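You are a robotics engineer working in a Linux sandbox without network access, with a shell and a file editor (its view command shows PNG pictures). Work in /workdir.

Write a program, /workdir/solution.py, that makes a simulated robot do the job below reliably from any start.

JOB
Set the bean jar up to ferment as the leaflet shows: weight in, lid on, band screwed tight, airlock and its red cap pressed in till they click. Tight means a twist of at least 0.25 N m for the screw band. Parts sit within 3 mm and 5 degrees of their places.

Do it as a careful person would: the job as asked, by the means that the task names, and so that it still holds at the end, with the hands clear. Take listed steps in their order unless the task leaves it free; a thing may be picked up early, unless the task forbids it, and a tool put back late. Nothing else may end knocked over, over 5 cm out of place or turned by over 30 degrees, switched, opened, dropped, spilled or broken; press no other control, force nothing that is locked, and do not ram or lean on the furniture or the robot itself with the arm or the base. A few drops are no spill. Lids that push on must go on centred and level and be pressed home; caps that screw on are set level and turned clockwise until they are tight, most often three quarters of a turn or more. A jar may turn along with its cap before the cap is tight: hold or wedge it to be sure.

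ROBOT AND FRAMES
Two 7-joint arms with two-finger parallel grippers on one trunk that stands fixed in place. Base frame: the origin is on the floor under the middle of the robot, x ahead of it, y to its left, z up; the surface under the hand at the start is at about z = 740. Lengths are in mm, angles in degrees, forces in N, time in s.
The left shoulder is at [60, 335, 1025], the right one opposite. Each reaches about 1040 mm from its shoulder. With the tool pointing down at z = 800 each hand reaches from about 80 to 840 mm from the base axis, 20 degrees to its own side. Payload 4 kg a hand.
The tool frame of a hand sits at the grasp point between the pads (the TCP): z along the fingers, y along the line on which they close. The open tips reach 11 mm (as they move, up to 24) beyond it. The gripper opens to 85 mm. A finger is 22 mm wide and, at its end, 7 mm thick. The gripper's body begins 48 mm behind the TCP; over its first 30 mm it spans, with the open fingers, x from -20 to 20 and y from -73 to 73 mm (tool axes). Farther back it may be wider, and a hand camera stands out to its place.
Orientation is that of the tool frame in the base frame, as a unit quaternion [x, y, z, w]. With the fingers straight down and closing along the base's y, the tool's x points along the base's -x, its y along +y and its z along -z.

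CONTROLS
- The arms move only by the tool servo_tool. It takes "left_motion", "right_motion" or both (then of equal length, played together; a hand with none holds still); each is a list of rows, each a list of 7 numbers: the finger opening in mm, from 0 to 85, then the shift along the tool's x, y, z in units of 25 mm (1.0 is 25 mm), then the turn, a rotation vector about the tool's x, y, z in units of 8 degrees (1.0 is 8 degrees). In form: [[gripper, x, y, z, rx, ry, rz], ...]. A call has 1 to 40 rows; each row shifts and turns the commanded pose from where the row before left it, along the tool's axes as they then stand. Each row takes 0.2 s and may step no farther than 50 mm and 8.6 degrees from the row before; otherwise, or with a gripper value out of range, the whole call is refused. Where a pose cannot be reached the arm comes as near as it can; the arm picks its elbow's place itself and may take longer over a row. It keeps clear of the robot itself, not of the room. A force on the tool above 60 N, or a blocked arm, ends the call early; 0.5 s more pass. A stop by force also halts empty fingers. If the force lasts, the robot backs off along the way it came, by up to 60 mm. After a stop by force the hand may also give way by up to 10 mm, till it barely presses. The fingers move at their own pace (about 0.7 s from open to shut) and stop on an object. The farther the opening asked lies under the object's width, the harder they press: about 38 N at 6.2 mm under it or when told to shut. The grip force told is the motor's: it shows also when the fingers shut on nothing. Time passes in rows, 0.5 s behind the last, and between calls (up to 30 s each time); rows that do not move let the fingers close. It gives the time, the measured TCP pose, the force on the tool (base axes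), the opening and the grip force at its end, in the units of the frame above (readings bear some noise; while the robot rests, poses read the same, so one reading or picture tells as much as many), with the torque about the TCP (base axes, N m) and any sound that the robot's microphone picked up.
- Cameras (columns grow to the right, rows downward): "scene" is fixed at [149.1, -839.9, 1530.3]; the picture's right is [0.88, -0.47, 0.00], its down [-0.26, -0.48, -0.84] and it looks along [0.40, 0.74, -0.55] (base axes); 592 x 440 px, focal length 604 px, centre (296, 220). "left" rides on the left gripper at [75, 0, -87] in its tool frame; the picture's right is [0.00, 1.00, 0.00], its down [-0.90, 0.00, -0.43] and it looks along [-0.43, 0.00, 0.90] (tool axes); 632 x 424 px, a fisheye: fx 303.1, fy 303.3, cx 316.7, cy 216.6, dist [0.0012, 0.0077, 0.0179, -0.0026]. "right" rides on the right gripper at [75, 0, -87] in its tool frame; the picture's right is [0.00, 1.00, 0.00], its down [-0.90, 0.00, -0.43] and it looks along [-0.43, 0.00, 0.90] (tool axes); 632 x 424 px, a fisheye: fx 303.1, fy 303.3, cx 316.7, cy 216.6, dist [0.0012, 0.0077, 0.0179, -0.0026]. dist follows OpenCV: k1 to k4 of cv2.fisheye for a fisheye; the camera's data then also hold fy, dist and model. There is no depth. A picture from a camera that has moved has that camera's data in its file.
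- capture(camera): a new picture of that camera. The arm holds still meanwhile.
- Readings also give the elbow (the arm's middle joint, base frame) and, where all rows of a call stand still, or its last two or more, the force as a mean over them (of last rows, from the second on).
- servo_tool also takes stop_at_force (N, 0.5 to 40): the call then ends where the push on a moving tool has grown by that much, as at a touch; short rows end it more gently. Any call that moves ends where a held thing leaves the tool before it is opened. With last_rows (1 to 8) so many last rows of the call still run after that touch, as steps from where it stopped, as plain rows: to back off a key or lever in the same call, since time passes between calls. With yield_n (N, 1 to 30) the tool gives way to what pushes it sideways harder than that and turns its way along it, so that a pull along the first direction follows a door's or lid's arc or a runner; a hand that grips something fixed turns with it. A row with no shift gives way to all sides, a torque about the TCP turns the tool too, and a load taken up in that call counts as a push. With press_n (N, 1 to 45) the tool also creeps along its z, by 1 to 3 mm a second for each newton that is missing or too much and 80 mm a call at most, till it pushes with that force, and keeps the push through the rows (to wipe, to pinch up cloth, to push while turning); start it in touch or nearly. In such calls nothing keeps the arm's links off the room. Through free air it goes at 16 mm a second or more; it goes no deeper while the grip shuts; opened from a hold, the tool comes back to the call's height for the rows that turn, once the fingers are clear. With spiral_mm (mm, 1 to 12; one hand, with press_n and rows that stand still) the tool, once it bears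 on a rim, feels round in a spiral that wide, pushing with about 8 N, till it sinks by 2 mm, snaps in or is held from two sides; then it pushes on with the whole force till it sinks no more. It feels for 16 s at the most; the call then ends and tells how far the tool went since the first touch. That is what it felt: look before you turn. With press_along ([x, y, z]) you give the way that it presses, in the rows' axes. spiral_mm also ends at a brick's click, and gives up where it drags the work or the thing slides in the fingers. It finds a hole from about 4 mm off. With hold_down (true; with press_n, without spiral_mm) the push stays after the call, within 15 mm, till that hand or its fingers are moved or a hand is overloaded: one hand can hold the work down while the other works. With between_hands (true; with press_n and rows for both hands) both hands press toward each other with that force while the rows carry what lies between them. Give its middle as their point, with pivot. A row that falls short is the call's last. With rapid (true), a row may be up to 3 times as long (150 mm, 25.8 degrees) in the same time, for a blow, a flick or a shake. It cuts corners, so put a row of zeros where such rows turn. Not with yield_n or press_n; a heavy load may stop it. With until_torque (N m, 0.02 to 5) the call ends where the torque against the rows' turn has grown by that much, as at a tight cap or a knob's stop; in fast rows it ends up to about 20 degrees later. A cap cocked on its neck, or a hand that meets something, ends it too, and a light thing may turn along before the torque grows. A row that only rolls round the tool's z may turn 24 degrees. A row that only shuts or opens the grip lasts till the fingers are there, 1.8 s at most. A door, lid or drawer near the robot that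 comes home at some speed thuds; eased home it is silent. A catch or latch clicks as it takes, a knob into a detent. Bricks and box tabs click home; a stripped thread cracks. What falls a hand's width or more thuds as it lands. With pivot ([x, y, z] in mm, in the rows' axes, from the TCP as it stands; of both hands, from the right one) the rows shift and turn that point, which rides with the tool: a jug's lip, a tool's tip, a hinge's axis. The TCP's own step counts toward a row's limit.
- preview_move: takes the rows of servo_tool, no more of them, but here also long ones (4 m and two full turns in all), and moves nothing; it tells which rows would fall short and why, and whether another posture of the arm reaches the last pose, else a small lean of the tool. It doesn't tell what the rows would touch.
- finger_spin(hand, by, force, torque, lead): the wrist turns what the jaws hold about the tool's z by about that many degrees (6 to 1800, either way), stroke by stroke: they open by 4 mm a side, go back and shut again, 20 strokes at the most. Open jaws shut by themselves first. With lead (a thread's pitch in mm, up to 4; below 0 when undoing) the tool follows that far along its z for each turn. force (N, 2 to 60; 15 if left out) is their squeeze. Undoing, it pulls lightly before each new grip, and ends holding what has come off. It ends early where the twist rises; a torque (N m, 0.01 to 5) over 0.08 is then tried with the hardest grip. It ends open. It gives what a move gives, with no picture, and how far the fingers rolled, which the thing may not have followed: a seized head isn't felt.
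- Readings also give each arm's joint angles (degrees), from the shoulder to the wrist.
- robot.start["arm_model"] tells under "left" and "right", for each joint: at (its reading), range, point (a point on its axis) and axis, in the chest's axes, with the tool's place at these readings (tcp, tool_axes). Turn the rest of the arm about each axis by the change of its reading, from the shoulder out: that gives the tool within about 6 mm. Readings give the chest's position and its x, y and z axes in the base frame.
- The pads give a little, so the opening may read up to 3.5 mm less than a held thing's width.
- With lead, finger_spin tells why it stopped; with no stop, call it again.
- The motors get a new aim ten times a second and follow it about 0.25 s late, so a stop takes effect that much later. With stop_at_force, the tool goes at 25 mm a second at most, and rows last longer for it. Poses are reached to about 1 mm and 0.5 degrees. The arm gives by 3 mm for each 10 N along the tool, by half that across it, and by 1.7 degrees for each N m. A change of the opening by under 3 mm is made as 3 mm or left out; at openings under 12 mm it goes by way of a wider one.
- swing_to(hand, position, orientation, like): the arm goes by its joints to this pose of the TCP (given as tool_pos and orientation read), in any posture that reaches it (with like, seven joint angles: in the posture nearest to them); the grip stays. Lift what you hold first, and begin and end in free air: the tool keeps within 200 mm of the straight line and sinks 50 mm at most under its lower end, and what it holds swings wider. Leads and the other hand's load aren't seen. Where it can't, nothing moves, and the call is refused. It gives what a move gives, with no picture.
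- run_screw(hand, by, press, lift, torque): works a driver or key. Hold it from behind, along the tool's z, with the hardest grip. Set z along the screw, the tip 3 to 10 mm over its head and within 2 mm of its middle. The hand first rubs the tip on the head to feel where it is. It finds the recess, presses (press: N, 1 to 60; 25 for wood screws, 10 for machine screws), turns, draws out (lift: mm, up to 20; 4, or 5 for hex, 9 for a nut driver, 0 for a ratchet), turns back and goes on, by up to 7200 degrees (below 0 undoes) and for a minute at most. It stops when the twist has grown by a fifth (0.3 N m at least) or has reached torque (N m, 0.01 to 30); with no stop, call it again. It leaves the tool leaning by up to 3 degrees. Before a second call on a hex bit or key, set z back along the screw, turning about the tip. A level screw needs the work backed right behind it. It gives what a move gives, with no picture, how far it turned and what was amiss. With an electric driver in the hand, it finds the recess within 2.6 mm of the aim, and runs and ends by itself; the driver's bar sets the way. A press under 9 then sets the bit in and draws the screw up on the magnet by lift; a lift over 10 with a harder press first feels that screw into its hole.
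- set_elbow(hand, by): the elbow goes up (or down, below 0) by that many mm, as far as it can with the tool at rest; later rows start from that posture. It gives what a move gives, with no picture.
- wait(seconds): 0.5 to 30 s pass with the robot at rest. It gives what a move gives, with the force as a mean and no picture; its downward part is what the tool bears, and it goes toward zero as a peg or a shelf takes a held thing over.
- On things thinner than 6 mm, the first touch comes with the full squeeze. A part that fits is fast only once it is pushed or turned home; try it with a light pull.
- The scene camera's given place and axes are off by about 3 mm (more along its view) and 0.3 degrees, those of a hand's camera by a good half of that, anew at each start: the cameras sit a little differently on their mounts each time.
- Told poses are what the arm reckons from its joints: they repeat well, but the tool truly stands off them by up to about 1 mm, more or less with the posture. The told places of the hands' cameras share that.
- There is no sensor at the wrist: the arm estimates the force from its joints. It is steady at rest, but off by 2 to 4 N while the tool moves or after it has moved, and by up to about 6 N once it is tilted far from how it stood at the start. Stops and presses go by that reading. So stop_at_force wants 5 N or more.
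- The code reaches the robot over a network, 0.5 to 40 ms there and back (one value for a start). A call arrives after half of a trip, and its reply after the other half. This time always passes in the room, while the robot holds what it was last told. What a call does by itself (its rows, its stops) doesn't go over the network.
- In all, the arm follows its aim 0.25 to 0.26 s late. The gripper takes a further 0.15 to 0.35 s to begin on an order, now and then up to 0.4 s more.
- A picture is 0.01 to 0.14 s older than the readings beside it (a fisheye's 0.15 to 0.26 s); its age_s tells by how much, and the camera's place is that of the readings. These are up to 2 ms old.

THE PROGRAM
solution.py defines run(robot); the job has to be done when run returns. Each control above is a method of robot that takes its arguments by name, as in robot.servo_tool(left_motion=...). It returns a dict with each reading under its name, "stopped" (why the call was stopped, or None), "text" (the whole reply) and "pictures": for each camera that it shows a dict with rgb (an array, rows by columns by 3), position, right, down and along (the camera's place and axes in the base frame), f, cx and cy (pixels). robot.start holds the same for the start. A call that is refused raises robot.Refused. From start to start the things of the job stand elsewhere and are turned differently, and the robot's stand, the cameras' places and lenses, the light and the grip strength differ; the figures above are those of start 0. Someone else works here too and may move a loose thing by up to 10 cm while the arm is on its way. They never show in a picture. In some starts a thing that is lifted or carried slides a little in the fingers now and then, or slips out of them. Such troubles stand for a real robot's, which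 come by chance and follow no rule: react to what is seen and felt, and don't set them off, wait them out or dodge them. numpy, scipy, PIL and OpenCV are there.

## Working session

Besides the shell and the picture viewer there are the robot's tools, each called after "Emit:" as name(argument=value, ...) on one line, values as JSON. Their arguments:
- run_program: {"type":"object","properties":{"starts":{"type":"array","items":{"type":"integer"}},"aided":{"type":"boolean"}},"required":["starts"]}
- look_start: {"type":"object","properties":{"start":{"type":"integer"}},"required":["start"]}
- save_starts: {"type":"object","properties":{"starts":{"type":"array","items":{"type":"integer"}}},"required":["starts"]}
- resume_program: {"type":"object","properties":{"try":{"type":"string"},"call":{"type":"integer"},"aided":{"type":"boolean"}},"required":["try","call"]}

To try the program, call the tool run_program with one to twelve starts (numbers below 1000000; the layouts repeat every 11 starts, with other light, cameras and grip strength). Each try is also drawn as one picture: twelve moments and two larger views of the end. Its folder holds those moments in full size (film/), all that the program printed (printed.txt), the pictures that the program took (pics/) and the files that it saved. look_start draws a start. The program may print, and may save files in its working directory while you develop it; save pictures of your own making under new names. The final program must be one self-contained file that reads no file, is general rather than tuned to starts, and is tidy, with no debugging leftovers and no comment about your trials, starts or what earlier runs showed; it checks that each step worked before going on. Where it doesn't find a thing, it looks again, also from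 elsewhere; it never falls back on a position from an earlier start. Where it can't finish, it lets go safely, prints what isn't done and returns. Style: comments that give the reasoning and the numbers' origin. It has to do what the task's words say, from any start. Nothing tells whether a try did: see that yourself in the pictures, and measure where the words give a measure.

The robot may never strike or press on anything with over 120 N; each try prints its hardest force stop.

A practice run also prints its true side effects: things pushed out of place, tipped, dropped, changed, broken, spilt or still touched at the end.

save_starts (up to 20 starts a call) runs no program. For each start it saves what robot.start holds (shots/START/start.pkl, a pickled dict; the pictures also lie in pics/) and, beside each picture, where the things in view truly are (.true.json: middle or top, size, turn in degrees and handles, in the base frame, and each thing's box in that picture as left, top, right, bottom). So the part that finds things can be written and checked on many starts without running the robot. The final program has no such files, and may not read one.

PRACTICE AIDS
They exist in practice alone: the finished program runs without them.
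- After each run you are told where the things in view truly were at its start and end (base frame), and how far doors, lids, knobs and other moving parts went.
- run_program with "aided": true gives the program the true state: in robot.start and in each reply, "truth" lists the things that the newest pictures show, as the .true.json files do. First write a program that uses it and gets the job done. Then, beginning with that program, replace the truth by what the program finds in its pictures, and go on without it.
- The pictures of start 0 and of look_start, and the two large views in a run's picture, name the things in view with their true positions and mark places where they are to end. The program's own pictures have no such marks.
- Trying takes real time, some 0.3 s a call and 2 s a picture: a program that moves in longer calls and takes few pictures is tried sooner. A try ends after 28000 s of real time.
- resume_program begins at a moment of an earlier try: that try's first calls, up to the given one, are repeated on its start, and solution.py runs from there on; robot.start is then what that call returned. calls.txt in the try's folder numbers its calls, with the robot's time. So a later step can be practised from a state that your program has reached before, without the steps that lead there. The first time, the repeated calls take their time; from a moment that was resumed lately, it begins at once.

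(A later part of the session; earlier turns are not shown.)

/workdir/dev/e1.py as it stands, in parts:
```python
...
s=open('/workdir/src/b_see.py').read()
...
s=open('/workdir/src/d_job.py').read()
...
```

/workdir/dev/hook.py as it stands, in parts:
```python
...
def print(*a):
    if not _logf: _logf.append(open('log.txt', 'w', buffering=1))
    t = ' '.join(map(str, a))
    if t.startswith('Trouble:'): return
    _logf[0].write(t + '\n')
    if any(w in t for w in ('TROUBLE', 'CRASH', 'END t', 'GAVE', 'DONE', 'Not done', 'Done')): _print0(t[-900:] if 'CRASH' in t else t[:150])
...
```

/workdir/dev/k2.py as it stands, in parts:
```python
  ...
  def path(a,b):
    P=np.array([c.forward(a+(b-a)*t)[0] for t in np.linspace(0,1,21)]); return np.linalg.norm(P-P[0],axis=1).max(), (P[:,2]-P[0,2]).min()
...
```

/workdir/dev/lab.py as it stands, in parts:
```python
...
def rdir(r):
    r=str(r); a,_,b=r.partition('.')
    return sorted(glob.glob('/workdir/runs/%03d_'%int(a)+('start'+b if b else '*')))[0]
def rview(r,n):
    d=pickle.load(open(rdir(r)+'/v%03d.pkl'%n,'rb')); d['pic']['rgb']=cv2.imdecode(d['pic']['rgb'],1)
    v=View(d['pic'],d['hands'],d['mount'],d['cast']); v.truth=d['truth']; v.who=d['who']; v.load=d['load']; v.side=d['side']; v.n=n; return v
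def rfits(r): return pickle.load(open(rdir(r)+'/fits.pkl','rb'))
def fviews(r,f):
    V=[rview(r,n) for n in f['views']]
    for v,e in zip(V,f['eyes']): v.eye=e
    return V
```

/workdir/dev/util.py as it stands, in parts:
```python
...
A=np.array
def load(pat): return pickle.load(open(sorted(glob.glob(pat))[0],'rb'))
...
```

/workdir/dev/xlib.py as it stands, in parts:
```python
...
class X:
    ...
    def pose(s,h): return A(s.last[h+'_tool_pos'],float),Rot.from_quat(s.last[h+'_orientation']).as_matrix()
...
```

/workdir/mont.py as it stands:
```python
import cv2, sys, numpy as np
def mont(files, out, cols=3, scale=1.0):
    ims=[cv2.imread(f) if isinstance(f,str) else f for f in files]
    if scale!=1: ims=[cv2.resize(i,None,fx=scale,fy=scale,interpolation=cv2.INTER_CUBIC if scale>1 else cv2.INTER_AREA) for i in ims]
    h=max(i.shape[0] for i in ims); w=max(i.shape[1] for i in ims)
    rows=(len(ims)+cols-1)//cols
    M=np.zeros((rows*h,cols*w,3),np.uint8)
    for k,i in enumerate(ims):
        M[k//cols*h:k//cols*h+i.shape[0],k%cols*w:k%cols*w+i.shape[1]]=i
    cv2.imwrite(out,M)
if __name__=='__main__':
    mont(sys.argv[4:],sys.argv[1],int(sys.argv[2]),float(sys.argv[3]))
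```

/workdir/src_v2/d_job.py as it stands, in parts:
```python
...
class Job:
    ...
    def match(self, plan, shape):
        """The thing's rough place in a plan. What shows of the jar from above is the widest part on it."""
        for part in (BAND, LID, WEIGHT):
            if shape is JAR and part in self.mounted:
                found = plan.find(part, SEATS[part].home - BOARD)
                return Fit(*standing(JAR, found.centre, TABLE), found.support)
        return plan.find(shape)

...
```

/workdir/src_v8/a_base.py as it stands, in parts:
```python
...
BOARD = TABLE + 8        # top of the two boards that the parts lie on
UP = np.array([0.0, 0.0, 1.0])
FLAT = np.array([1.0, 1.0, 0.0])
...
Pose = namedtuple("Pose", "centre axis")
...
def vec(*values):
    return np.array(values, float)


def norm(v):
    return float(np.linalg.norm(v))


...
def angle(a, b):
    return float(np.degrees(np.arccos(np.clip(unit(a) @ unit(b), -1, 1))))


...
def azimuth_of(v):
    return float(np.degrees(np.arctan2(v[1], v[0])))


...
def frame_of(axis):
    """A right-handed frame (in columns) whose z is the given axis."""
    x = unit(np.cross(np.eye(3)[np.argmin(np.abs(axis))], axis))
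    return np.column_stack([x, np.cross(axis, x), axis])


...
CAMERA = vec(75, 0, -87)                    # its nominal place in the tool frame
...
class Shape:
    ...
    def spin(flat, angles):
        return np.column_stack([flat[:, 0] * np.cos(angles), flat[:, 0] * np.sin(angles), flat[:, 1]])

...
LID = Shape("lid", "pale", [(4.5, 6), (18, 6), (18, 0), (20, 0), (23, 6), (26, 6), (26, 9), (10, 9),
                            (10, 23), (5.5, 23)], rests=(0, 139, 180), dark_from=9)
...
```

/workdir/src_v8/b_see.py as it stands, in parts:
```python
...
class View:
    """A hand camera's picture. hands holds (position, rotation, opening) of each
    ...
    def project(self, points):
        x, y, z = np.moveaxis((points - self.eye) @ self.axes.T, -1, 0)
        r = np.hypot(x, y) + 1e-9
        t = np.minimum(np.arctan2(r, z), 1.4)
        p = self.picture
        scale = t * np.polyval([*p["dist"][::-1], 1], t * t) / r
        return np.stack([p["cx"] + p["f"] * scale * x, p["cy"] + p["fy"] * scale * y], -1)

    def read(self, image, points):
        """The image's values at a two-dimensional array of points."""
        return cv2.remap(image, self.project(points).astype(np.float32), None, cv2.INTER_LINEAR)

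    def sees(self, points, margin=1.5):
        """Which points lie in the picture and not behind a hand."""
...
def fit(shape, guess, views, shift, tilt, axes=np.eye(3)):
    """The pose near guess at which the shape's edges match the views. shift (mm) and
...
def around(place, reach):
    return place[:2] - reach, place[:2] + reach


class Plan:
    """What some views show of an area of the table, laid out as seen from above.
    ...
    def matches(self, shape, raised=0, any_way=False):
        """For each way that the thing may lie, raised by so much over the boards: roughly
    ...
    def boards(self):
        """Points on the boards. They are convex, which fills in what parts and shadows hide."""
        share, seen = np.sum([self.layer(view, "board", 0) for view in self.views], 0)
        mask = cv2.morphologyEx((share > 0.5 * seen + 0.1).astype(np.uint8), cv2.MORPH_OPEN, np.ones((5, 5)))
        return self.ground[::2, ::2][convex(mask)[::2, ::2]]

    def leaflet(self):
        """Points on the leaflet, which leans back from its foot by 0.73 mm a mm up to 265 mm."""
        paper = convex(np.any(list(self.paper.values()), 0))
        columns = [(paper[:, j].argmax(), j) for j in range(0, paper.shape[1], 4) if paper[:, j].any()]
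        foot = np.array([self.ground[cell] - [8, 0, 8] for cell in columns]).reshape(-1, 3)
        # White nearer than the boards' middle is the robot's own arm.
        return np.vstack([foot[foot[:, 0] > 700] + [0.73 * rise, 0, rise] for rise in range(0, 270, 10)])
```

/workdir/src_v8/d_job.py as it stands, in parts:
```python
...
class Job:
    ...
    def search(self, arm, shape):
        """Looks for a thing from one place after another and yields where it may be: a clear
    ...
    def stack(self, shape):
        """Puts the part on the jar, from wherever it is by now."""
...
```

```bash
cd /workdir; cat runs/065_start155/pics/131_left.json; echo; grep -n -E "DESCENT|TROUBLE|snap|click" runs/066_start155/log.txt | cut -c1-200; ls dev; cat dev/util.py
```

```text
{"position": [834.8, 238.0, 938.6], "right": [-0.1917, -0.9815, 0.0006], "down": [-0.9545, 0.1865, 0.2329], "along": [-0.2286, 0.0442, -0.9725], "f": 303.1, "cx": 316.7, "cy": 216.6, "fy": 303.3, "dist": [0.0012, 0.0077, 0.0179, -0.0026], "model": "fisheye", "age_s": 0.183}
28: 118.4   DESCENT weight foot [-0.2 0.3 883.8] -> [0.7 0.3 842.4]
43: 163.3   DESCENT lid foot [-0.0 0.4 882.6] -> [0.3 0.0 869.5]
58: 205.0   DESCENT screw band foot [0.3 0.3 899.7] -> [0.2 0.3 865.6]
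83: 340.8   DESCENT airlock foot [-0.4 0.5 899.0] -> [0.2 -0.6 887.5]
91: 351.2   DESCENT airlock foot [-0.0 -0.0 900.5] -> [0.1 0.1 890.2]
99: 361.6   DESCENT airlock foot [-0.9 0.2 899.9] -> [-0.5 0.3 890.8]
107: 372.2   DESCENT airlock foot [-0.0 -0.7 900.4] -> [-0.2 0.2 888.4]
115: 382.6   DESCENT airlock foot [1.0 1.1 899.9] -> [1.1 0.7 891.4]
123: 392.9   DESCENT airlock foot [-0.9 -1.2 900.2] -> [-0.5 -0.6 890.5]
131: 403.2   DESCENT airlock foot [1.6 -0.6 900.1] -> [0.9 -0.7 890.9]
139: 413.2   DESCENT airlock foot [-0.4 1.3 899.9] -> [-0.2 1.2 891.6]
147: 423.8   DESCENT airlock foot [-0.7 -2.1 899.9] -> [-0.7 -0.8 888.4]
155: 434.2   DESCENT airlock foot [1.8 -0.2 899.8] -> [1.4 -0.0 891.2]
156: 435.6 #298 TROUBLE put_on<stack: the airlock does not go into its place
167: 447.3   DESCENT airlock foot [-0.7 -0.7 900.0] -> [0.2 -0.2 887.5]
175: 458.4   DESCENT airlock foot [-0.3 -0.7 900.2] -> [0.4 -0.1 887.4]
183: 469.4   DESCENT airlock foot [0.4 0.2 899.9] -> [0.0 -0.2 887.3]
192: 481.8   DESCENT airlock foot [0.1 -0.7 900.2] -> [0.1 -0.1 886.9]
219: 524.7 #377 r servo_tool press<click_in pos [489.8 -52.3 991.5] F [-2.0 -2.8 23.9] w 22.4 J [12, 34, -38, 76, 22, 76, -50] |  | snap 
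223: 534.1   fit170 airlock check_seat<click_in v[76, 77] s 0.68 m 90 c [491.8 -52.9 920.8] d [0.5 -0.2 0.3] tilt 1.0 
224: 534.1   fit171 airlock check_seat<click_in v[76, 77] s 0.70 m 100 c [491.7 -53.0 921.0] d [0.4 -0.4 0.5] tilt 1.6 
225: 534.1   fit172 airlock check_seat<click_in v[76, 77] s 0.67 m 85 c [491.9 -52.8 921.2] d [0.5 -0.2 -3.8] tilt 1.1 
226: 534.1   fit173 airlock check_seat<click_in v[76, 77] s 0.69 m 96 c [491.8 -53.0 921.3] d [0.4 -0.3 -3.7] tilt 1.6 
227: 534.1   fit174 airlock check_seat<click_in v[76, 77] s 0.69 m 80 c [492.0 -52.7 921.7] d [0.6 -0.1 -7.8] tilt 1.0 
228: 534.1   fit175 airlock check_seat<click_in v[76, 77] s 0.69 m 84 c [491.9 -52.9 921.7] d [0.5 -0.3 -7.8] tilt 1.6 
242: 570.7   DESCENT red cap foot [-0.3 0.8 974.4] -> [-0.4 0.9 957.7]
259: 597.7 #437 r servo_tool press<click_in pos [491.4 -52.3 995.7] F [0.2 -0.4 25.0] w 14.0 J [12, 34, -37, 75, 21, 76, -49] |  | snap 
263: 607.3   fit191 red cap check_seat<click_in v[86, 87] s 0.97 m 109 c [492.0 -52.4 964.1] d [0.7 -0.0 0.6] tilt 0.1 
264: 607.3   fit192 red cap check_seat<click_in v[86, 87] s 0.97 m 109 c [492.2 -52.3 964.2] d [0.8 0.0 0.7] tilt 0.4 
beside.py
beside2.py
blind.py
cock.py
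crowd.py
cs.py
e1.py
e10.py
e11.py
e12.py
e13.py
e14.py
e15.py
e16.py
e2.py
e3.py
e4.py
e5.py
e6.py
e7.py
e8.py
e9.py
ed.py
expo.py
hook.py
k1.py
k2.py
k3.py
kin.py
lab.py
mkslid.py
model9.py
prov.py
roll.py
sf.py
show.py
slid.py
st.py
sv.py
t1.py
t10.py
t11.py
t12.py
t13.py
t14.py
t15.py
t16.py
t17.py
t18.py
t19.py
t2.py
t20.py
t21.py
t22.py
t23.py
t24.py
t25.py
t26.py
t27.py
t28.pkl
t28.py
t29.py
t3.py
t30.pkl
t30.py
t31.py
t32.py
t4.py
t5.py
t6.py
t7.py
t8.py
t9.py
tl.py
tumble.py
twist.py
util.py
v.py
xlib.py
import pickle, glob, numpy as np, cv2, sys
sys.path.insert(0,'/workdir')
from mont import mont
from scipy.spatial.transform import Rotation as Rot
A=np.array
def load(pat): return pickle.load(open(sorted(glob.glob(pat))[0],'rb'))
def proj(p,X):
    X=np.asarray(X,float); C=np.stack([p['right'],p['down'],p['along']]); q=(X-p['position'])@C.T
    if p.get('model')=='fisheye':
        r=np.hypot(q[...,0],q[...,1])+1e-9; t=np.arctan2(r,q[...,2]); k=p['dist']; d=t*(1+k[0]*t**2+k[1]*t**4+k[2]*t**6+k[3]*t**8)
        return np.stack([p['cx']+p['f']*d*q[...,0]/r,p['cy']+p['fy']*d*q[...,1]/r],-1)
    return np.stack([p['cx']+p['f']*q[...,0]/q[...,2],p['cy']+p['f']*q[...,1]/q[...,2]],-1)
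def rect(p,o,u,v,ur,vr,s=4,grid=10,gamma=1.0):
    """picture on the plane o+a*u+b*v, with a grid in mm; b grows upward"""
    a=np.arange(ur[0],ur[1],1/s); b=np.arange(vr[1],vr[0],-1/s)
    X=A(o,float)+a[None,:,None]*A(u,float)+b[:,None,None]*A(v,float)
    m=proj(p,X).astype(np.float32)
    im=cv2.remap(np.ascontiguousarray(p['rgb'][...,::-1]),m[...,0],m[...,1],cv2.INTER_CUBIC)
    im=(255*(im/255.)**gamma).astype(np.uint8)
    if grid:
        for g in range(int(np.ceil(ur[0]/grid))*grid,int(ur[1]),grid):
            xx=int((g-ur[0])*s); cv2.putText(im,str(g),(xx-8,12),0,.35,(0,255,255),1)
            for g2 in range(int(np.ceil(vr[0]/grid))*grid,int(vr[1]),grid):
                yy=int((vr[1]-g2)*s); cv2.circle(im,(xx,yy),1,(0,255,255),-1)
        for g2 in range(int(np.ceil(vr[0]/grid))*grid,int(vr[1]),grid):
            cv2.putText(im,str(g2),(0,int((vr[1]-g2)*s)+4),0,.35,(0,255,255),1)
    return im
import json
def truth0(n):
    T={}
    for cam in('scene','left','right'):
        for t in json.load(open('/workdir/shots/%d/pics/000_%s.true.json'%(n,cam)))['things']: T[t['name']]=t
    return T
```

View /workdir/runs/066_start155/film.png

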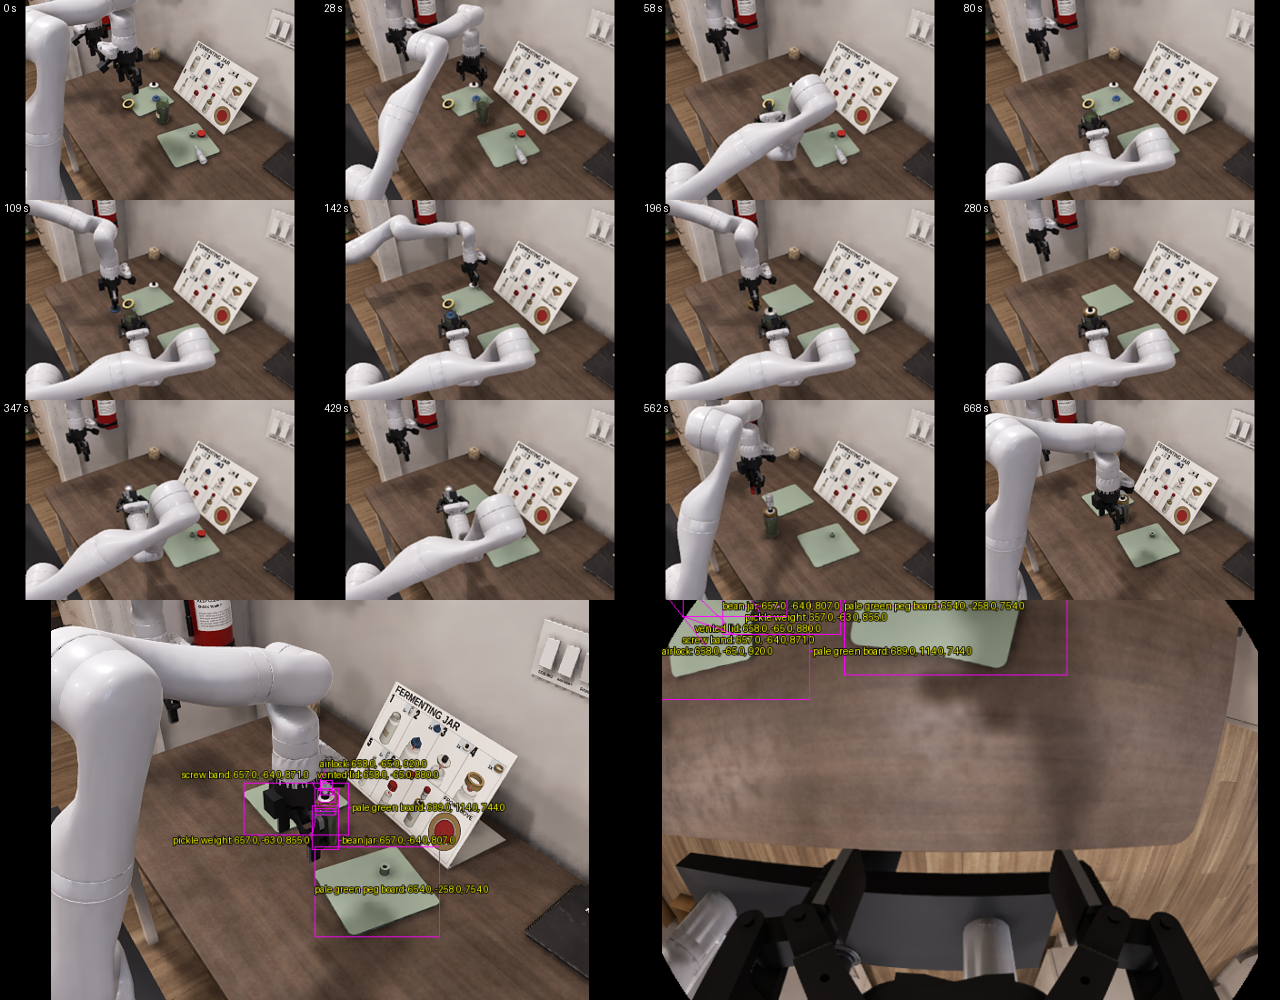

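```bash
cd /workdir && python3 - <<'E'
import glob,re,collections
for name in ('airlock','red cap'):
    print('==',name)
    out=[]
    for f in sorted(glob.glob('runs/0[4-6]*/log.txt')):
        z=[float(m.group(1)) for l in open(f) for m in [re.search(r'DESCENT %s foot .* -> \[\S+ +\S+ +(\S+)\]'%name,l)] if m]
        if z: out.append((f.split('/')[1].replace('_start','.'),z))
    first=sorted(z[0] for _,z in out if len(z)==1)
    print(len(out),'single:',collections.Counter(round(v) for v in first))
    for r,z in out:
        if len(z)>1: print(r,z)
E
sed -n 60,100p runs/066_start155/log.txt | cut -c1-190
```

```text
== airlock
100 single: Counter({886: 36, 885: 15, 884: 9, 882: 6, 881: 4, 883: 4, 887: 4, 880: 1})
041.76 [889.0, 886.8]
041.78 [888.9, 884.7]
041.81 [888.7, 888.5, 888.5, 889.2, 886.0]
041.82 [888.5, 885.9]
042.88 [887.2, 887.5, 889.8, 887.3, 891.1, 890.8, 887.0]
042.93 [887.1, 885.1]
042.95 [888.3, 885.1]
043.82 [889.7, 885.8]
043.88 [887.3, 886.7]
046.3 [889.0, 888.0, 884.9]
046.9 [889.1, 884.8]
047.20 [888.9, 885.8]
060.1011 [889.1, 889.6, 886.1]
060.1090 [889.8, 889.1, 885.3]
062.123 [887.1, 886.5]
062.124 [888.5, 886.1]
063.140 [889.3, 883.5]
063.142 [888.9, 884.7]
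063.144 [888.3, 885.3]
063.145 [887.2, 887.0]
066.155 [887.5, 890.2, 890.8, 888.4, 891.4, 890.5, 890.9, 891.6, 888.4, 891.2, 887.5, 887.4, 887.3, 886.9]
== red cap
97 single: Counter({958: 51, 957: 30, 959: 3, 955: 2, 956: 2, 953: 1, 954: 1})
040.57 [965.7, 958.3]
041.74 [965.1, 957.7]
046.5 [964.4, 957.0]
046.9 [965.7, 958.5]
047.21 [964.8, 958.2]
047.8 [965.3, 966.1, 966.1, 958.8]
061.1022 [964.6, 964.4, 965.6, 957.1]
 213.5   fit48 ew band check_seat<stack v[36, 37] s 0.82 m 176 c [491.5 -52.5 877.6] d [0.4 0.8 6.1] tilt 0.8 
 213.5   fit49 ew band check_seat<stack v[36, 37] s 0.81 m 175 c [491.5 -52.6 877.7] d [0.4 0.8 1.7] tilt 0.1 
 213.5   fit50 ew band check_seat<stack v[36, 37] s 0.82 m 182 c [491.5 -52.5 877.7] d [0.4 0.8 1.7] tilt 0.6 
 265.2 #161 l finger_spin tighten<manage pos [491.1 -52.8 889.7] F [-2.3 0.8 1.1] w 74.4 J [27, 47, -30, 71, 24, 67, 92] | the twist at the wrist rose to the torque asked for |  532.0
 275.6   fit51 ew band check_seat<tighten v[38, 39] s 0.71 m 158 c [491.4 -52.6 872.4] d [0.3 0.8 0.9] tilt 0.2 
 275.6   fit52 ew band check_seat<tighten v[38, 39] s 0.67 m 160 c [491.4 -52.5 872.3] d [0.3 0.9 0.8] tilt 1.1 
 275.6   fit53 ew band check_seat<tighten v[38, 39] s 0.70 m 152 c [491.4 -52.6 872.6] d [0.3 0.7 -3.4] tilt 0.2 
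 275.6   fit54 ew band check_seat<tighten v[38, 39] s 0.68 m 158 c [491.5 -52.5 872.5] d [0.4 0.8 -3.5] tilt 0.8 
 300.2   find peg     look_closely<locate s 1.07 c [702.5 -237.5 758.0] 
 300.2   fit55 airlock look_closely<locate v[40, 41] s 0.74 m 74 c [649.3 -341.8 762.8] d [1.8 3.2 -0.8] tilt 89.2 
 300.2   grasp airlock pos [647.3 -348.0 777.0] cam az -108 lean 0 askew 0 width 32 (0.2 s)
 309.6   fit56 airlock grasp<pick_up v[42] s 0.76 m 44 c [649.2 -341.6 763.7] d [-0.1 0.3 0.1] tilt 90.0 
 313.4   fit57 airlock grasp<pick_up v[43] s 0.82 m 68 c [649.4 -341.1 764.2] d [0.2 0.7 0.6] tilt 89.7 
 317.7   fit58 airlock lies_straight<pick_up v[44] s 0.83 m 55 c [648.7 -340.3 818.6] d [0.0 -0.1 -0.1] tilt 89.3 
 317.7   fit59 airlock lies_straight<pick_up v[44] s 0.82 m 55 c [648.7 -340.3 818.5] d [0.0 -0.1 -0.2] tilt 89.3 
 317.7   fit60 airlock lies_straight<pick_up v[44] s 0.82 m 53 c [648.8 -340.2 818.4] d [0.1 -0.1 -0.3] tilt 89.4 
 333.9   fit61 airlock lies_straight<hover v[45] s 0.67 m 53 c [489.0 -57.9 1005.2] d [-0.2 -0.3 -0.4] tilt 0.2 
 333.9   fit62 airlock lies_straight<hover v[45] s 0.77 m 64 c [489.1 -57.7 1004.6] d [-0.1 -0.1 -1.1] tilt 0.3 
 333.9   fit63 airlock lies_straight<hover v[45] s 0.76 m 65 c [489.1 -57.6 1004.5] d [-0.0 0.0 -1.1] tilt 0.3 
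 336.4   fit64 airlock lies_straight<hover v[46] s 0.75 m 50 c [489.0 -58.2 960.8] d [-0.1 -0.1 -0.0] tilt 0.3 
 336.4   fit65 airlock lies_straight<hover v[46] s 0.75 m 52 c [489.0 -58.2 960.9] d [-0.1 -0.1 0.0] tilt 0.3 
 336.4   fit66 airlock lies_straight<hover v[46] s 0.75 m 53 c [489.0 -58.3 960.9] d [-0.1 -0.1 0.0] tilt 0.3 
 336.4   fit67 grommet sight_jar<aim v[46] s 0.82 m 33 c [490.2 -51.5 885.0] d [-0.9 1.9 -0.0] tilt 0.0 
 340.8   DESCENT airlock foot [-0.4 0.5 899.0] -> [0.2 -0.6 887.5]
 344.7   fit68 airlock lies_straight<hover v[47] s 0.77 m 62 c [488.9 -55.3 1006.7] d [0.1 0.0 -0.0] tilt 0.2 
 344.7   fit69 airlock lies_straight<hover v[47] s 0.77 m 63 c [489.0 -55.2 1006.6] d [0.1 0.2 -0.1] tilt 0.2 
 344.7   fit70 airlock lies_straight<hover v[47] s 0.77 m 63 c [489.0 -55.2 1006.6] d [0.1 0.2 -0.1] tilt 0.2 
 347.1   fit71 airlock lies_straight<hover v[48] s 0.79 m 56 c [488.3 -55.3 962.0] d [-0.1 -0.2 -0.3] tilt 0.2 
 347.1   fit72 airlock lies_straight<hover v[48] s 0.78 m 55 c [488.3 -55.3 962.0] d [-0.1 -0.2 -0.3] tilt 0.3 
 347.1   fit73 airlock lies_straight<hover v[48] s 0.79 m 58 c [488.2 -55.4 962.0] d [-0.2 -0.3 -0.3] tilt 0.2 
 347.1   fit74 grommet sight_jar<aim v[48] s 0.83 m 27 c [490.2 -51.8 885.0] d [-0.0 -0.4 -0.0] tilt 0.0 
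 351.2   DESCENT airlock foot [-0.0 -0.0 900.5] -> [0.1 0.1 890.2]
 354.9   fit75 airlock lies_straight<hover v[49] s 0.73 m 56 c [487.3 -56.0 1006.3] d [0.1 0.2 0.2] tilt 0.3 
 354.9   fit76 airlock lies_straight<hover v[49] s 0.72 m 53 c [487.3 -55.9 1006.3] d [0.2 0.3 0.2] tilt 0.3 
 354.9   fit77 airlock lies_straight<hover v[49] s 0.72 m 52 c [487.3 -55.8 1006.2] d [0.2 0.3 0.2] tilt 0.2 
 357.5   fit78 airlock lies_straight<hover v[50] s 0.76 m 48 c [488.1 -56.2 961.4] d [0.1 -0.0 0.1] tilt 0.2 
 357.5   fit79 airlock lies_straight<hover v[50] s 0.76 m 48 c [488.1 -56.2 961.5] d [0.1 -0.0 0.1] tilt 0.2 
 357.5   fit80 airlock lies_straight<hover v[50] s 0.76 m 48 c [488.1 -56.2 961.5] d [0.1 -0.0 0.1] tilt 0.1 
 357.5   fit81 grommet sight_jar<aim v[50] s 0.81 m 28 c [490.5 -51.6 885.0] d [0.3 0.2 -0.0] tilt 0.0 
 361.6   DESCENT airlock foot [-0.9 0.2 899.9] -> [-0.5 0.3 890.8]
 365.3   fit82 airlock lies_straight<hover v[51] s 0.73 m 60 c [488.3 -55.9 1006.3] d [0.2 0.1 0.1] tilt 0.3 
```

```bash
cd /workdir && python3 - <<'E'
import glob,re,collections
import numpy as np
rows=[]
for f in sorted(glob.glob('runs/06*/log.txt')):
    L=open(f).read().split('\n')
    idx=[i for i,l in enumerate(L) if 'DESCENT airlock' in l]
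    if not idx: continue
    i=idx[-1]; z=float(re.search(r'-> \[\S+ +\S+ +(\S+)\]',L[i]).group(1))
    seq=[]
    for l in L[i+1:]:
        m=re.match(r' +press \[\S+ +\S+ +(\S+)\] \[ *\S+ +\S+ +(\S+)\]',l)
        if m: seq.append((float(m.group(1)),float(m.group(2))))
        elif 'snap' in l: seq.append(('snap',0))
        else: break
    if seq and seq[0][0]!='snap':
        z0=seq[0][0]
        print(f.split('/')[1].replace('_start','.'),z,' '.join('snap' if a=='snap' else '%.1f/%.0f'%(z0-a,b) for a,b in seq))
E
```

```text
060.1002 885.5 0.0/3 0.6/7 2.9/6 4.6/6 5.0/9 6.0/11 6.6/14 7.1/16 9.3/14 snap 11.1/15
060.1008 885.7 0.0/0 0.2/6 3.1/2 5.0/3 5.5/5 6.0/8 6.3/10 6.8/14 7.2/16 8.0/20
060.1011 886.1 0.0/1 0.3/4 2.3/2 4.7/2 5.4/5 5.9/8 6.5/10 6.9/14 7.6/17 8.1/19
060.1015 885.1 0.0/4 0.0/6 2.7/5 4.6/6 5.4/9 5.9/11 6.4/14 6.9/17 7.6/21
060.1016 885.9 0.0/6 0.2/10 0.3/12 4.1/10 5.6/11 6.0/14 6.4/18 6.7/20 7.3/24 7.6/26
060.1023 885.6 0.0/7 0.1/10 0.3/12 5.2/8 5.6/12 5.9/15 6.4/18 6.7/20 7.0/24 7.7/27
060.1045 884.0 0.0/3 0.5/7 1.9/8 3.5/8 3.9/11 4.3/14 5.3/17 5.5/19 5.9/22
060.1050 884.1 0.0/4 0.1/8 2.6/6 4.4/6 4.9/9 5.7/12 6.2/15 6.9/19 7.2/21 9.8/19 snap 11.1/21
060.1084 886.3 0.0/1 0.3/5 3.1/3 5.0/3 5.9/6 6.3/8 6.6/12 7.0/14 7.7/18 8.0/20
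060.1090 885.3 0.0/5 0.2/8 0.2/11 3.5/8 4.8/10 5.2/12 6.0/16 6.5/20 6.5/22 7.2/25
060.1091 883.4 0.0/-0 0.2/4 1.4/6 3.1/7 3.8/8 4.3/11 5.2/15 5.7/18 6.4/21
060.112 885.0 0.0/4 0.2/8 2.7/7 4.6/7 5.6/9 6.1/12 6.6/15 7.1/17 7.5/20 snap 10.2/18
061.1016 886.2 0.0/8 0.1/11 0.4/13 4.7/9 5.9/12 6.2/15 6.4/16 7.0/20 7.4/23 7.7/25
061.1017 885.5 0.0/6 0.1/10 0.6/13 4.4/9 5.5/11 5.9/14 6.3/18 6.6/20 7.1/23 7.5/26
061.1018 884.1 0.0/2 1.4/5 2.6/4 4.0/6 4.7/9 5.2/11 5.8/14 6.6/16 snap 10.3/12
061.1019 885.5 0.0/5 0.0/8 0.4/11 4.1/7 5.2/9 5.5/10 5.9/15 6.4/17 6.9/19 7.4/23
061.1020 886.2 0.0/6 0.0/10 0.3/11 4.2/7 5.6/10 6.0/13 6.3/16 6.8/20 7.2/24
061.1021 885.8 0.0/7 0.2/10 0.8/13 1.3/15 5.8/10 6.1/13 6.7/17 6.9/19 7.4/23 7.8/26
061.1022 886.5 0.0/6 0.3/9 0.7/12 4.3/9 5.7/10 6.3/12 6.6/15 7.0/18 7.5/22 7.8/25
062.116 886.2 0.0/4 0.2/8 0.6/10 4.9/4 5.6/8 6.0/10 6.7/14 7.1/16 7.6/19 7.9/22 snap 11.9/20
062.123 886.5 0.0/6 0.0/8 0.1/12 4.0/9 5.4/11 5.8/14 6.5/18 6.7/21 7.2/24 7.4/26
062.124 886.1 0.0/5 0.1/7 0.7/10 5.2/7 5.5/9 6.2/12 6.7/16 7.4/19 7.8/22 8.4/25
062.125 884.9 0.0/1 0.2/4 2.3/3 4.5/3 4.8/5 5.8/9 6.3/11 6.7/13 7.3/16 snap 10.4/14
062.126 886.6 0.0/-1 0.2/5 0.6/7 3.7/4 5.6/3 6.1/7 6.4/9 6.9/13 7.1/16 7.5/20
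062.127 886.0 0.0/1 0.2/4 3.1/4 4.5/4 5.6/6 6.0/8 6.5/12 6.9/14 7.4/18 8.1/21
062.128 886.1 0.0/6 0.1/9 0.9/12 4.0/9 5.8/11 6.1/14 6.6/17 6.7/19 7.3/22 7.9/26
062.129 885.2 0.0/3 0.4/8 2.6/8 3.8/8 4.6/11 5.0/14 5.5/17 5.9/19 6.6/22
062.130 885.8 0.0/6 0.2/9 0.6/11 4.2/7 5.5/8 6.2/11 6.7/15 6.9/17 7.4/20 7.7/22 8.2/26
062.131 885.0 0.0/4 0.2/7 0.7/9 4.5/5 5.8/7 6.2/10 6.5/12 7.2/16 7.5/18 8.1/21 8.6/25
062.132 884.3 0.0/2 0.2/5 3.5/1 5.0/3 5.5/5 5.9/9 6.2/11 6.9/15 7.3/17 snap 11.3/14
062.133 884.7 0.0/0 0.2/5 1.1/8 3.3/8 4.2/10 4.5/12 5.2/15 5.7/18 8.2/16 snap 9.8/15
063.134 884.6 0.0/2 0.3/6 2.0/7 4.7/7 5.1/9 5.7/13 6.1/15 6.7/19 7.1/21
063.135 885.8 0.0/3 0.2/7 2.0/6 5.4/7 5.8/10 6.0/13 6.4/15 7.1/18 7.5/20 8.2/25
063.136 885.1 0.0/2 0.1/6 3.1/2 4.6/3 5.1/6 5.6/8 6.1/12 6.6/15 7.4/18 snap 11.3/15
063.137 881.9 0.0/5 0.5/7 1.3/10 2.1/13 2.6/14 snap 5.4/14
063.138 885.9 0.0/3 0.1/7 3.5/6 5.1/6 5.5/7 6.1/10 6.6/13 7.3/17 7.8/19 snap 11.4/16
063.139 885.2 0.0/5 0.0/9 0.4/11 4.9/8 5.6/11 5.9/13 6.5/17 6.8/19 7.3/22 7.7/24
063.140 883.5 0.0/4 0.6/4 2.8/5 3.6/8 4.5/10 4.9/14 5.4/17 6.2/20
063.141 886.3 0.0/3 0.2/6 3.8/5 4.8/5 5.4/8 5.8/10 6.5/13 6.9/15 7.2/18 7.7/20
063.142 884.7 0.0/2 0.0/4 2.4/5 4.4/5 5.3/8 5.8/10 6.3/12 7.0/15 7.5/17 snap 11.2/14
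063.143 886.0 0.0/9 0.3/12 1.0/15 5.2/12 6.1/13 6.6/16 6.8/19 7.3/22 7.9/26 8.2/28 8.6/32
063.144 885.3 0.0/4 0.1/8 0.9/11 4.4/8 5.8/10 6.2/12 6.5/14 7.0/18 7.4/21 7.6/24
063.145 887.0 0.0/6 0.1/10 0.4/12 4.7/8 5.6/10 6.1/13 6.7/17 6.9/20 7.3/23 7.6/26
066.155 886.9 0.0/3 0.1/9 0.1/11 4.4/7 5.3/9 5.7/13 6.2/16 6.5/18 7.1/22
```

```bash
cd /workdir && cat > dev/pv.py <<'E'
"""views from the pics/ folder of a run without the hook"""
import sys; sys.path.insert(0,'/workdir/dev')
from lab import *
import os
_CAM=A([[0,1,0],[-.9,0,-.43],[-.43,0,.9]]); _CAM=_CAM/np.linalg.norm(_CAM,axis=1)[:,None]
def _pic(f):
    p=json.load(open(f+'.json')); p['rgb']=cv2.imread(f+'.png')[...,::-1].copy(); return p
def _hand(p,w=85.):
    R=A([p['right'],p['down'],p['along']]).T@_CAM; R=Rot.from_matrix(R).as_matrix()
    return (A(p['position'])-R@CAMERA,R,w)
_cast={}
def pview(r,n,side='left'):
    d=rdir(r)+'/pics/'; other='right' if side=='left' else 'left'
    o=[f for f in sorted(glob.glob(d+'*_%s.png'%other)) if int(os.path.basename(f)[:3])<=n][-1][:-4]
    if (r,side) not in _cast:
        p=_pic(d+'000_'+side); _cast[r,side]=View(p,[_hand(p),_hand(_pic(d+'000_'+other))],None,None).cast
    p=_pic(d+'%03d_%s'%(n,side)); v=View(p,[_hand(p),_hand(_pic(o))],None,_cast[r,side]); v.n=n; return v
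E
cat > dev/t33.py <<'E'
from pv import *
r='65.155'; T=vec(878,197,755); jar=vec(490,-52,807)
def show(tag,plan):
    m=plan.matches(LID,any_way=True)
    near=[x for x in m if norm((x.centre-T)*FLAT)<25]
    print(tag,'best %.2f at %s tilt %.0f'%(m[0].support,m[0].centre,angle(m[0].axis,UP)),'| at lid:',['%.2f'%x.support for x in near[:3]])
show('close 128,131',Plan([pview(r,128),pview(r,131)],around(vec(785,191,759),130),jar))
for n in (128,131,135,138,142,145,148,152,155,159,162,165):
    show(n,Plan([pview(r,n)],jar=jar))
for n in (135,138,169,172,176,179,182,186,189,193,196,199):
    v=pview(r,n); h=v.hands[0]; print(n,'tcp',h[0],'looks at',h[0]+h[1][:,2]*80)
P=Plan([pview(r,4),pview(r,8,'right')]); L=P.leaflet(); f=L[L[:,2]<BOARD]; print(f[[0,1,-2,-1]],len(f))
E
cd dev && python3 t33.py
```

```text
close 128,131 best 0.56 at [870.    76.   763.24] tilt 139 | at lid: []
128 best 0.57 at [877.5   77.5  763.24] tilt 139 | at lid: []
131 best 0.55 at [875.   192.5  763.24] tilt 139 | at lid: ['0.55', '0.55', '0.55']
135 best 0.42 at [882.5   75.   763.24] tilt 139 | at lid: []
138 best 0.53 at [875.   200.   763.24] tilt 139 | at lid: ['0.53', '0.53', '0.51']
142 best 0.77 at [ 637.5  -370.    763.24] tilt 139 | at lid: ['0.42']
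145 best 0.83 at [ 640.   -367.5   763.24] tilt 139 | at lid: []
148 best 0.74 at [ 645.   -332.5   763.24] tilt 139 | at lid: []
152 best 0.58 at [872.5  197.5  763.24] tilt 139 | at lid: ['0.58', '0.58', '0.56']
155 best 0.57 at [877.5  200.   763.24] tilt 139 | at lid: ['0.57', '0.57', '0.56']
159 best 0.74 at [ 650.   -347.5   763.24] tilt 139 | at lid: []
162 best 0.77 at [ 640.   -362.5   763.24] tilt 139 | at lid: ['0.49']
165 best 0.49 at [885.   200.   763.24] tilt 139 | at lid: ['0.49', '0.49', '0.49']
135 tcp [854.41 138.47 836.58] looks at [885.45 128.4  763.53]
138 tcp [822.01  33.85 836.67] looks at [853.05  23.76 763.63]
169 tcp [ 651.68 -294.78  828.14] looks at [ 681.57 -331.02  763.38]
172 tcp [ 567.57 -364.08  828.64] looks at [ 597.45 -400.32  763.88]
176 tcp [ 566.09 -364.31  828.94] looks at [ 595.99 -400.56  764.19]
179 tcp [ 650.67 -294.78  828.14] looks at [ 680.54 -331.03  763.38]
182 tcp [ 650.98 -291.28  827.54] looks at [ 680.86 -327.52  762.78]
186 tcp [ 566.84 -361.13  828.54] looks at [ 596.72 -397.38  763.78]
189 tcp [827.76 151.59 836.12] looks at [859.82 146.15 763.03]
193 tcp [845.32 259.66 836.33] looks at [877.36 254.18 763.23]
196 tcp [591.99 178.06 839.91] looks at [591.9  178.14 759.91]
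199 tcp [550.31  76.13 839.59] looks at [550.23  76.18 759.59]
[[1029.5 -400.   740. ]
 [1002.  -390.   740. ]
 [ 889.5  130.   740. ]
 [ 912.   140.   740. ]] 55
```

```bash
cd /workdir && cat > dev/t34.py <<'E'
from pv import *
r='65.155'; T=vec(878,197,755); jar=vec(490,-52,807)
ims=[]
for n in (128,131,142,155,189,193):
    v=pview(r,n); c=v.project(T).astype(int); s=60
    M=np.float32([[2,0,-2*(c[0]-s)],[0,2,-2*(c[1]-s)]])
    crop=lambda im: cv2.warpAffine(im,M,(4*s,4*s))
    ims.append(np.vstack([crop(v.picture['rgb'][...,::-1].copy()),crop(cv2.cvtColor((v.colours['pale']*255).astype(np.uint8),cv2.COLOR_GRAY2BGR))]))
    log=np.log(v.rgb+4)-v.cast; p=log[c[1]-6:c[1]+7:6,c[0]-8:c[0]+9:8].reshape(-1,3)
    print(n,'cast',np.exp(v.cast),'red',np.median(p[:,0]-p[:,1]).round(2),'blue',np.median(p[:,2]-p[:,1]).round(2),'light',np.median(p.mean(1)).round(2))
mont(ims,'/workdir/view/a.png',6)
V=[pview(r,189),pview(r,193)]
m=Plan(V,around(T,130),jar).matches(LID,any_way=True)
for g in m[:14]:
    f=fit(LID,g,V,shift=(5,5,4),tilt=(10,10,10)); print('%.2f'%g.support,g.centre,round(angle(g.axis,UP)),round(azimuth_of(g.axis)),'-> s %.2f m %.0f'%(f.support,f.merit),f.centre,round(angle(f.axis,UP)),round(azimuth_of(f.axis)))
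E
cd dev && python3 t34.py
```

```text
128 cast [130.75 108.61  96.78] red -0.14 blue 0.08 light 0.38
131 cast [130.75 108.61  96.78] red -0.13 blue 0.08 light 0.58
142 cast [130.75 108.61  96.78] red -0.14 blue 0.1 light 0.42
155 cast [130.75 108.61  96.78] red -0.14 blue 0.08 light 0.49
189 cast [130.75 108.61  96.78] red -0.13 blue 0.07 light 0.52
193 cast [130.75 108.61  96.78] red -0.14 blue 0.08 light 0.5
0.46 [873.    72.   763.24] 139 -150 -> s 0.11 m -281 [878.13  77.77 759.62] 130 -143
0.46 [875.5   74.5  763.24] 139 0 -> s 0.32 m -226 [879.87  80.45 768.06] 129 9
0.46 [870.5   74.5  763.24] 139 180 -> s 0.12 m -278 [872.79  76.53 760.71] 130 -178
0.46 [878.    74.5  763.24] 139 30 -> s 0.35 m -225 [880.34  80.19 767.94] 131 9
0.44 [878.    72.   763.24] 139 60 -> s 0.29 m -229 [881.46  74.55 765.28] 136 21
0.44 [875.5   67.   763.24] 139 -120 -> s 0.22 m -271 [882.49  74.74 757.96] 134 -115
0.43 [878.    72.   763.24] 139 -30 -> s 0.35 m -235 [880.15  79.62 766.08] 131 7
0.43 [873.    74.5  763.24] 139 150 -> s 0.15 m -277 [873.54  76.31 759.68] 132 168
0.42 [878.    72.   763.24] 139 -60 -> s 0.22 m -262 [881.25  73.17 758.97] 137 -33
0.42 [875.5   77.   763.24] 139 120 -> s 0.18 m -243 [882.66  77.55 761.67] 152 118
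0.41 [878.    74.5  763.24] 139 90 -> s 0.20 m -261 [884.    77.72 764.09] 159 98
0.41 [878.    69.5  763.24] 139 -90 -> s 0.12 m -292 [884.09  72.56 766.26] 146 -75
0.41 [878.   72.  759.5] 180 0 -> s 0.21 m -251 [884.25  74.45 758.73] 167 23
0.32 [880.5 199.5 759.5] 0 0 -> s 0.26 m -107 [877.95 196.87 755.87] 18 166
```

View /workdir/view/a.png

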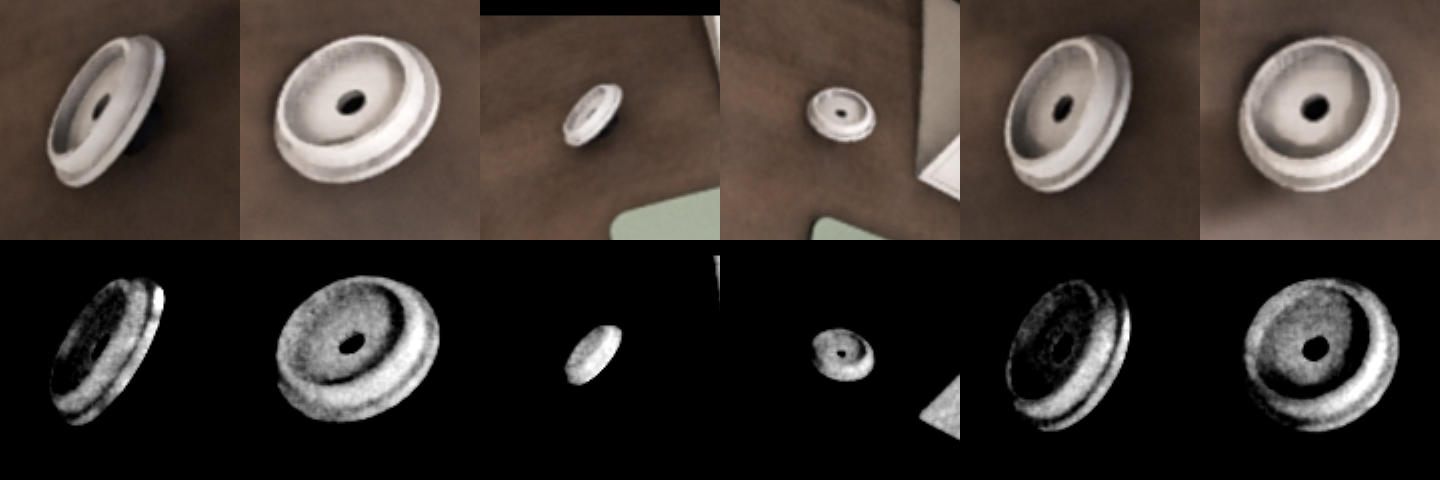

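```bash
cd /workdir && cat > dev/t35.py <<'E'
from pv import *
import matplotlib; matplotlib.use('Agg'); import matplotlib.pyplot as plt
runs=[d.split('/')[-1].replace('_start','.') for d in sorted(glob.glob('/workdir/runs/06[23]_*'))]
tab=[];brd=[];lid=[];air=[]
rng=np.random.default_rng(0)
def col(v,P):
    P=P[v.sees(P,6)]
    if not len(P): return np.zeros((0,3))
    l=np.log(v.read(v.rgb,P[None])[0]+4)-v.cast
    return np.column_stack([l[:,0]-l[:,1],l[:,2]-l[:,1],l.mean(1)])
for r in runs:
    V=[rview(r,0),rview(r,1)]; P=Plan(V); B=P.boards()
    F=rfits(r)
    x,y=np.mgrid[330:560:6,-450:450:6]; G=np.stack([x,y,np.full(x.shape,740.)],-1).reshape(-1,3)
    G=G[cdist(G[:,:2],B[::3,:2]).min(1)>45]
    for n in (0,1,2,3):
        v=rview(r,n); c=col(v,G); tab.append(c[rng.permutation(len(c))[:300]])
    for v in V: c=col(v,B); brd.append(c[rng.permutation(len(c))[:150]])
    for f in F:
        if f['who'].startswith('look_closely') and f['shape'] in('LID','AIRLOCK') and f['fit'][2]>0.55:
            sh=globals()[f['shape']]; pose=Pose(*f['fit'][:2]); fr=frame_of(pose.axis)
            if sh is LID:
                if angle(pose.axis,UP)>30: loc=sh.spin(np.column_stack([rng.uniform(7,16,150),np.full(150,6-11.5)]),rng.uniform(0,7,150))
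                else: loc=sh.spin(np.column_stack([rng.uniform(19,23,60),np.full(60,9-11.5)]),rng.uniform(0,7,60))
                pts=pose.centre+loc@fr.T
            else: pts=pose.centre+np.outer(rng.uniform(-5,40,60),pose.axis)+rng.normal(0,3,(60,3))
            for v in fviews(r,f): (lid if sh is LID else air).append(col(v,pts))
v=pview('65.155',189); pose=Pose(vec(878,197,755),UP); t=[]
for n in (128,131,189,193): t.append(col(pview('65.155',n),vec(878,197,758)+rng.normal(0,7,(150,3))*[1,1,.3]))
S=dict(table=np.vstack(tab),board=np.vstack(brd),lid=np.vstack(lid),air=np.vstack(air),t155=np.vstack(t))
pickle.dump(S,open('t35.pkl','wb'))
fig,ax=plt.subplots(1,2,figsize=(14,6))
for k,c in zip(S,('brown','g','b','c','r')):
    s=S[k]; s=s[rng.permutation(len(s))[:12000]]
    ax[0].plot(s[:,0],s[:,1],'.',ms=1.2,c=c,label=k); ax[1].plot(s[:,1]-s[:,0],s[:,2],'.',ms=1.2,c=c)
ax[0].set(xlim=(-.4,.2),ylim=(-.2,.3),xlabel='red',ylabel='blue'); ax[1].set(xlim=(-.25,.55),ylim=(-1,1.2),xlabel='blue-red',ylabel='light'); ax[0].legend(markerscale=8); ax[0].grid(); ax[1].grid()
plt.tight_layout(); plt.savefig('/workdir/view/a.png',dpi=85)
E
cd dev && python3 t35.py
```

```text
Traceback (most recent call last):
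  File "/workdir/dev/t35.py", line 2, in <module>
    import matplotlib; matplotlib.use('Agg'); import matplotlib.pyplot as plt
    ^^^^^^^^^^^^^^^^^
ModuleNotFoundError: No module named 'matplotlib'
```

View /workdir/view/a.png

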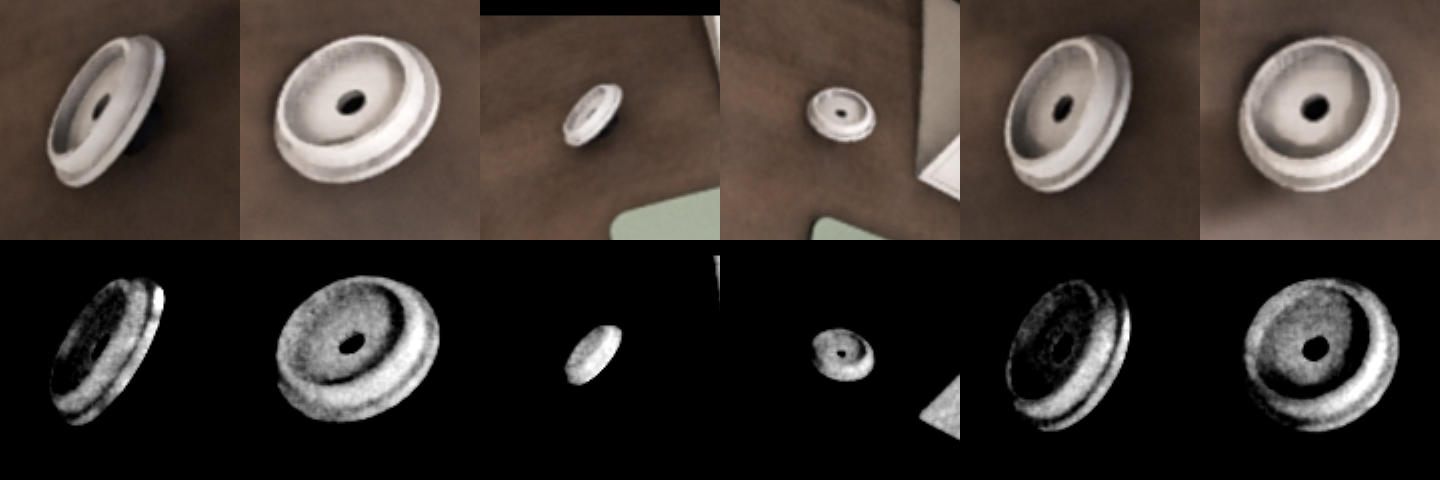

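```bash
cd /workdir/dev && python3 - <<'E'
s=open('t35.py').read()
s=s.replace("import matplotlib; matplotlib.use('Agg'); import matplotlib.pyplot as plt\n","")
s=s[:s.index('fig,ax=')]
s+='''
def panel(fx,fy,xr,yr,dx,dy):
    im=np.full((520,600,3),255,np.uint8); X=lambda x:((x-xr[0])/(xr[1]-xr[0])*599); Y=lambda y:((yr[1]-y)/(yr[1]-yr[0])*519)
    for x in np.arange(xr[0],xr[1],dx): cv2.line(im,(int(X(x)),0),(int(X(x)),520),(220,220,220)); cv2.putText(im,'%.1f'%x,(int(X(x)),515),0,.4,(0,0,0))
    for y in np.arange(yr[0],yr[1],dy): cv2.line(im,(0,int(Y(y))),(600,int(Y(y))),(220,220,220)); cv2.putText(im,'%.1f'%y,(2,int(Y(y))),0,.4,(0,0,0))
    for k,c in zip(S,((30,80,140),(0,170,0),(255,0,0),(220,200,0),(0,0,255))):
        s=S[k]; s=s[rng.permutation(len(s))[:15000]]
        im[np.clip(Y(fy(s)),0,519).astype(int),np.clip(X(fx(s)),0,599).astype(int)]=c
    return im
mont([panel(lambda s:s[:,0],lambda s:s[:,1],(-.4,.2),(-.2,.3),.1,.1),panel(lambda s:s[:,1]-s[:,0],lambda s:s[:,2],(-.2,.6),(-1,1.2),.1,.2)],'/workdir/view/a.png',2)
'''
open('t35.py','w').write(s)
E
python3 t35.py
```

```text
(no output)
```

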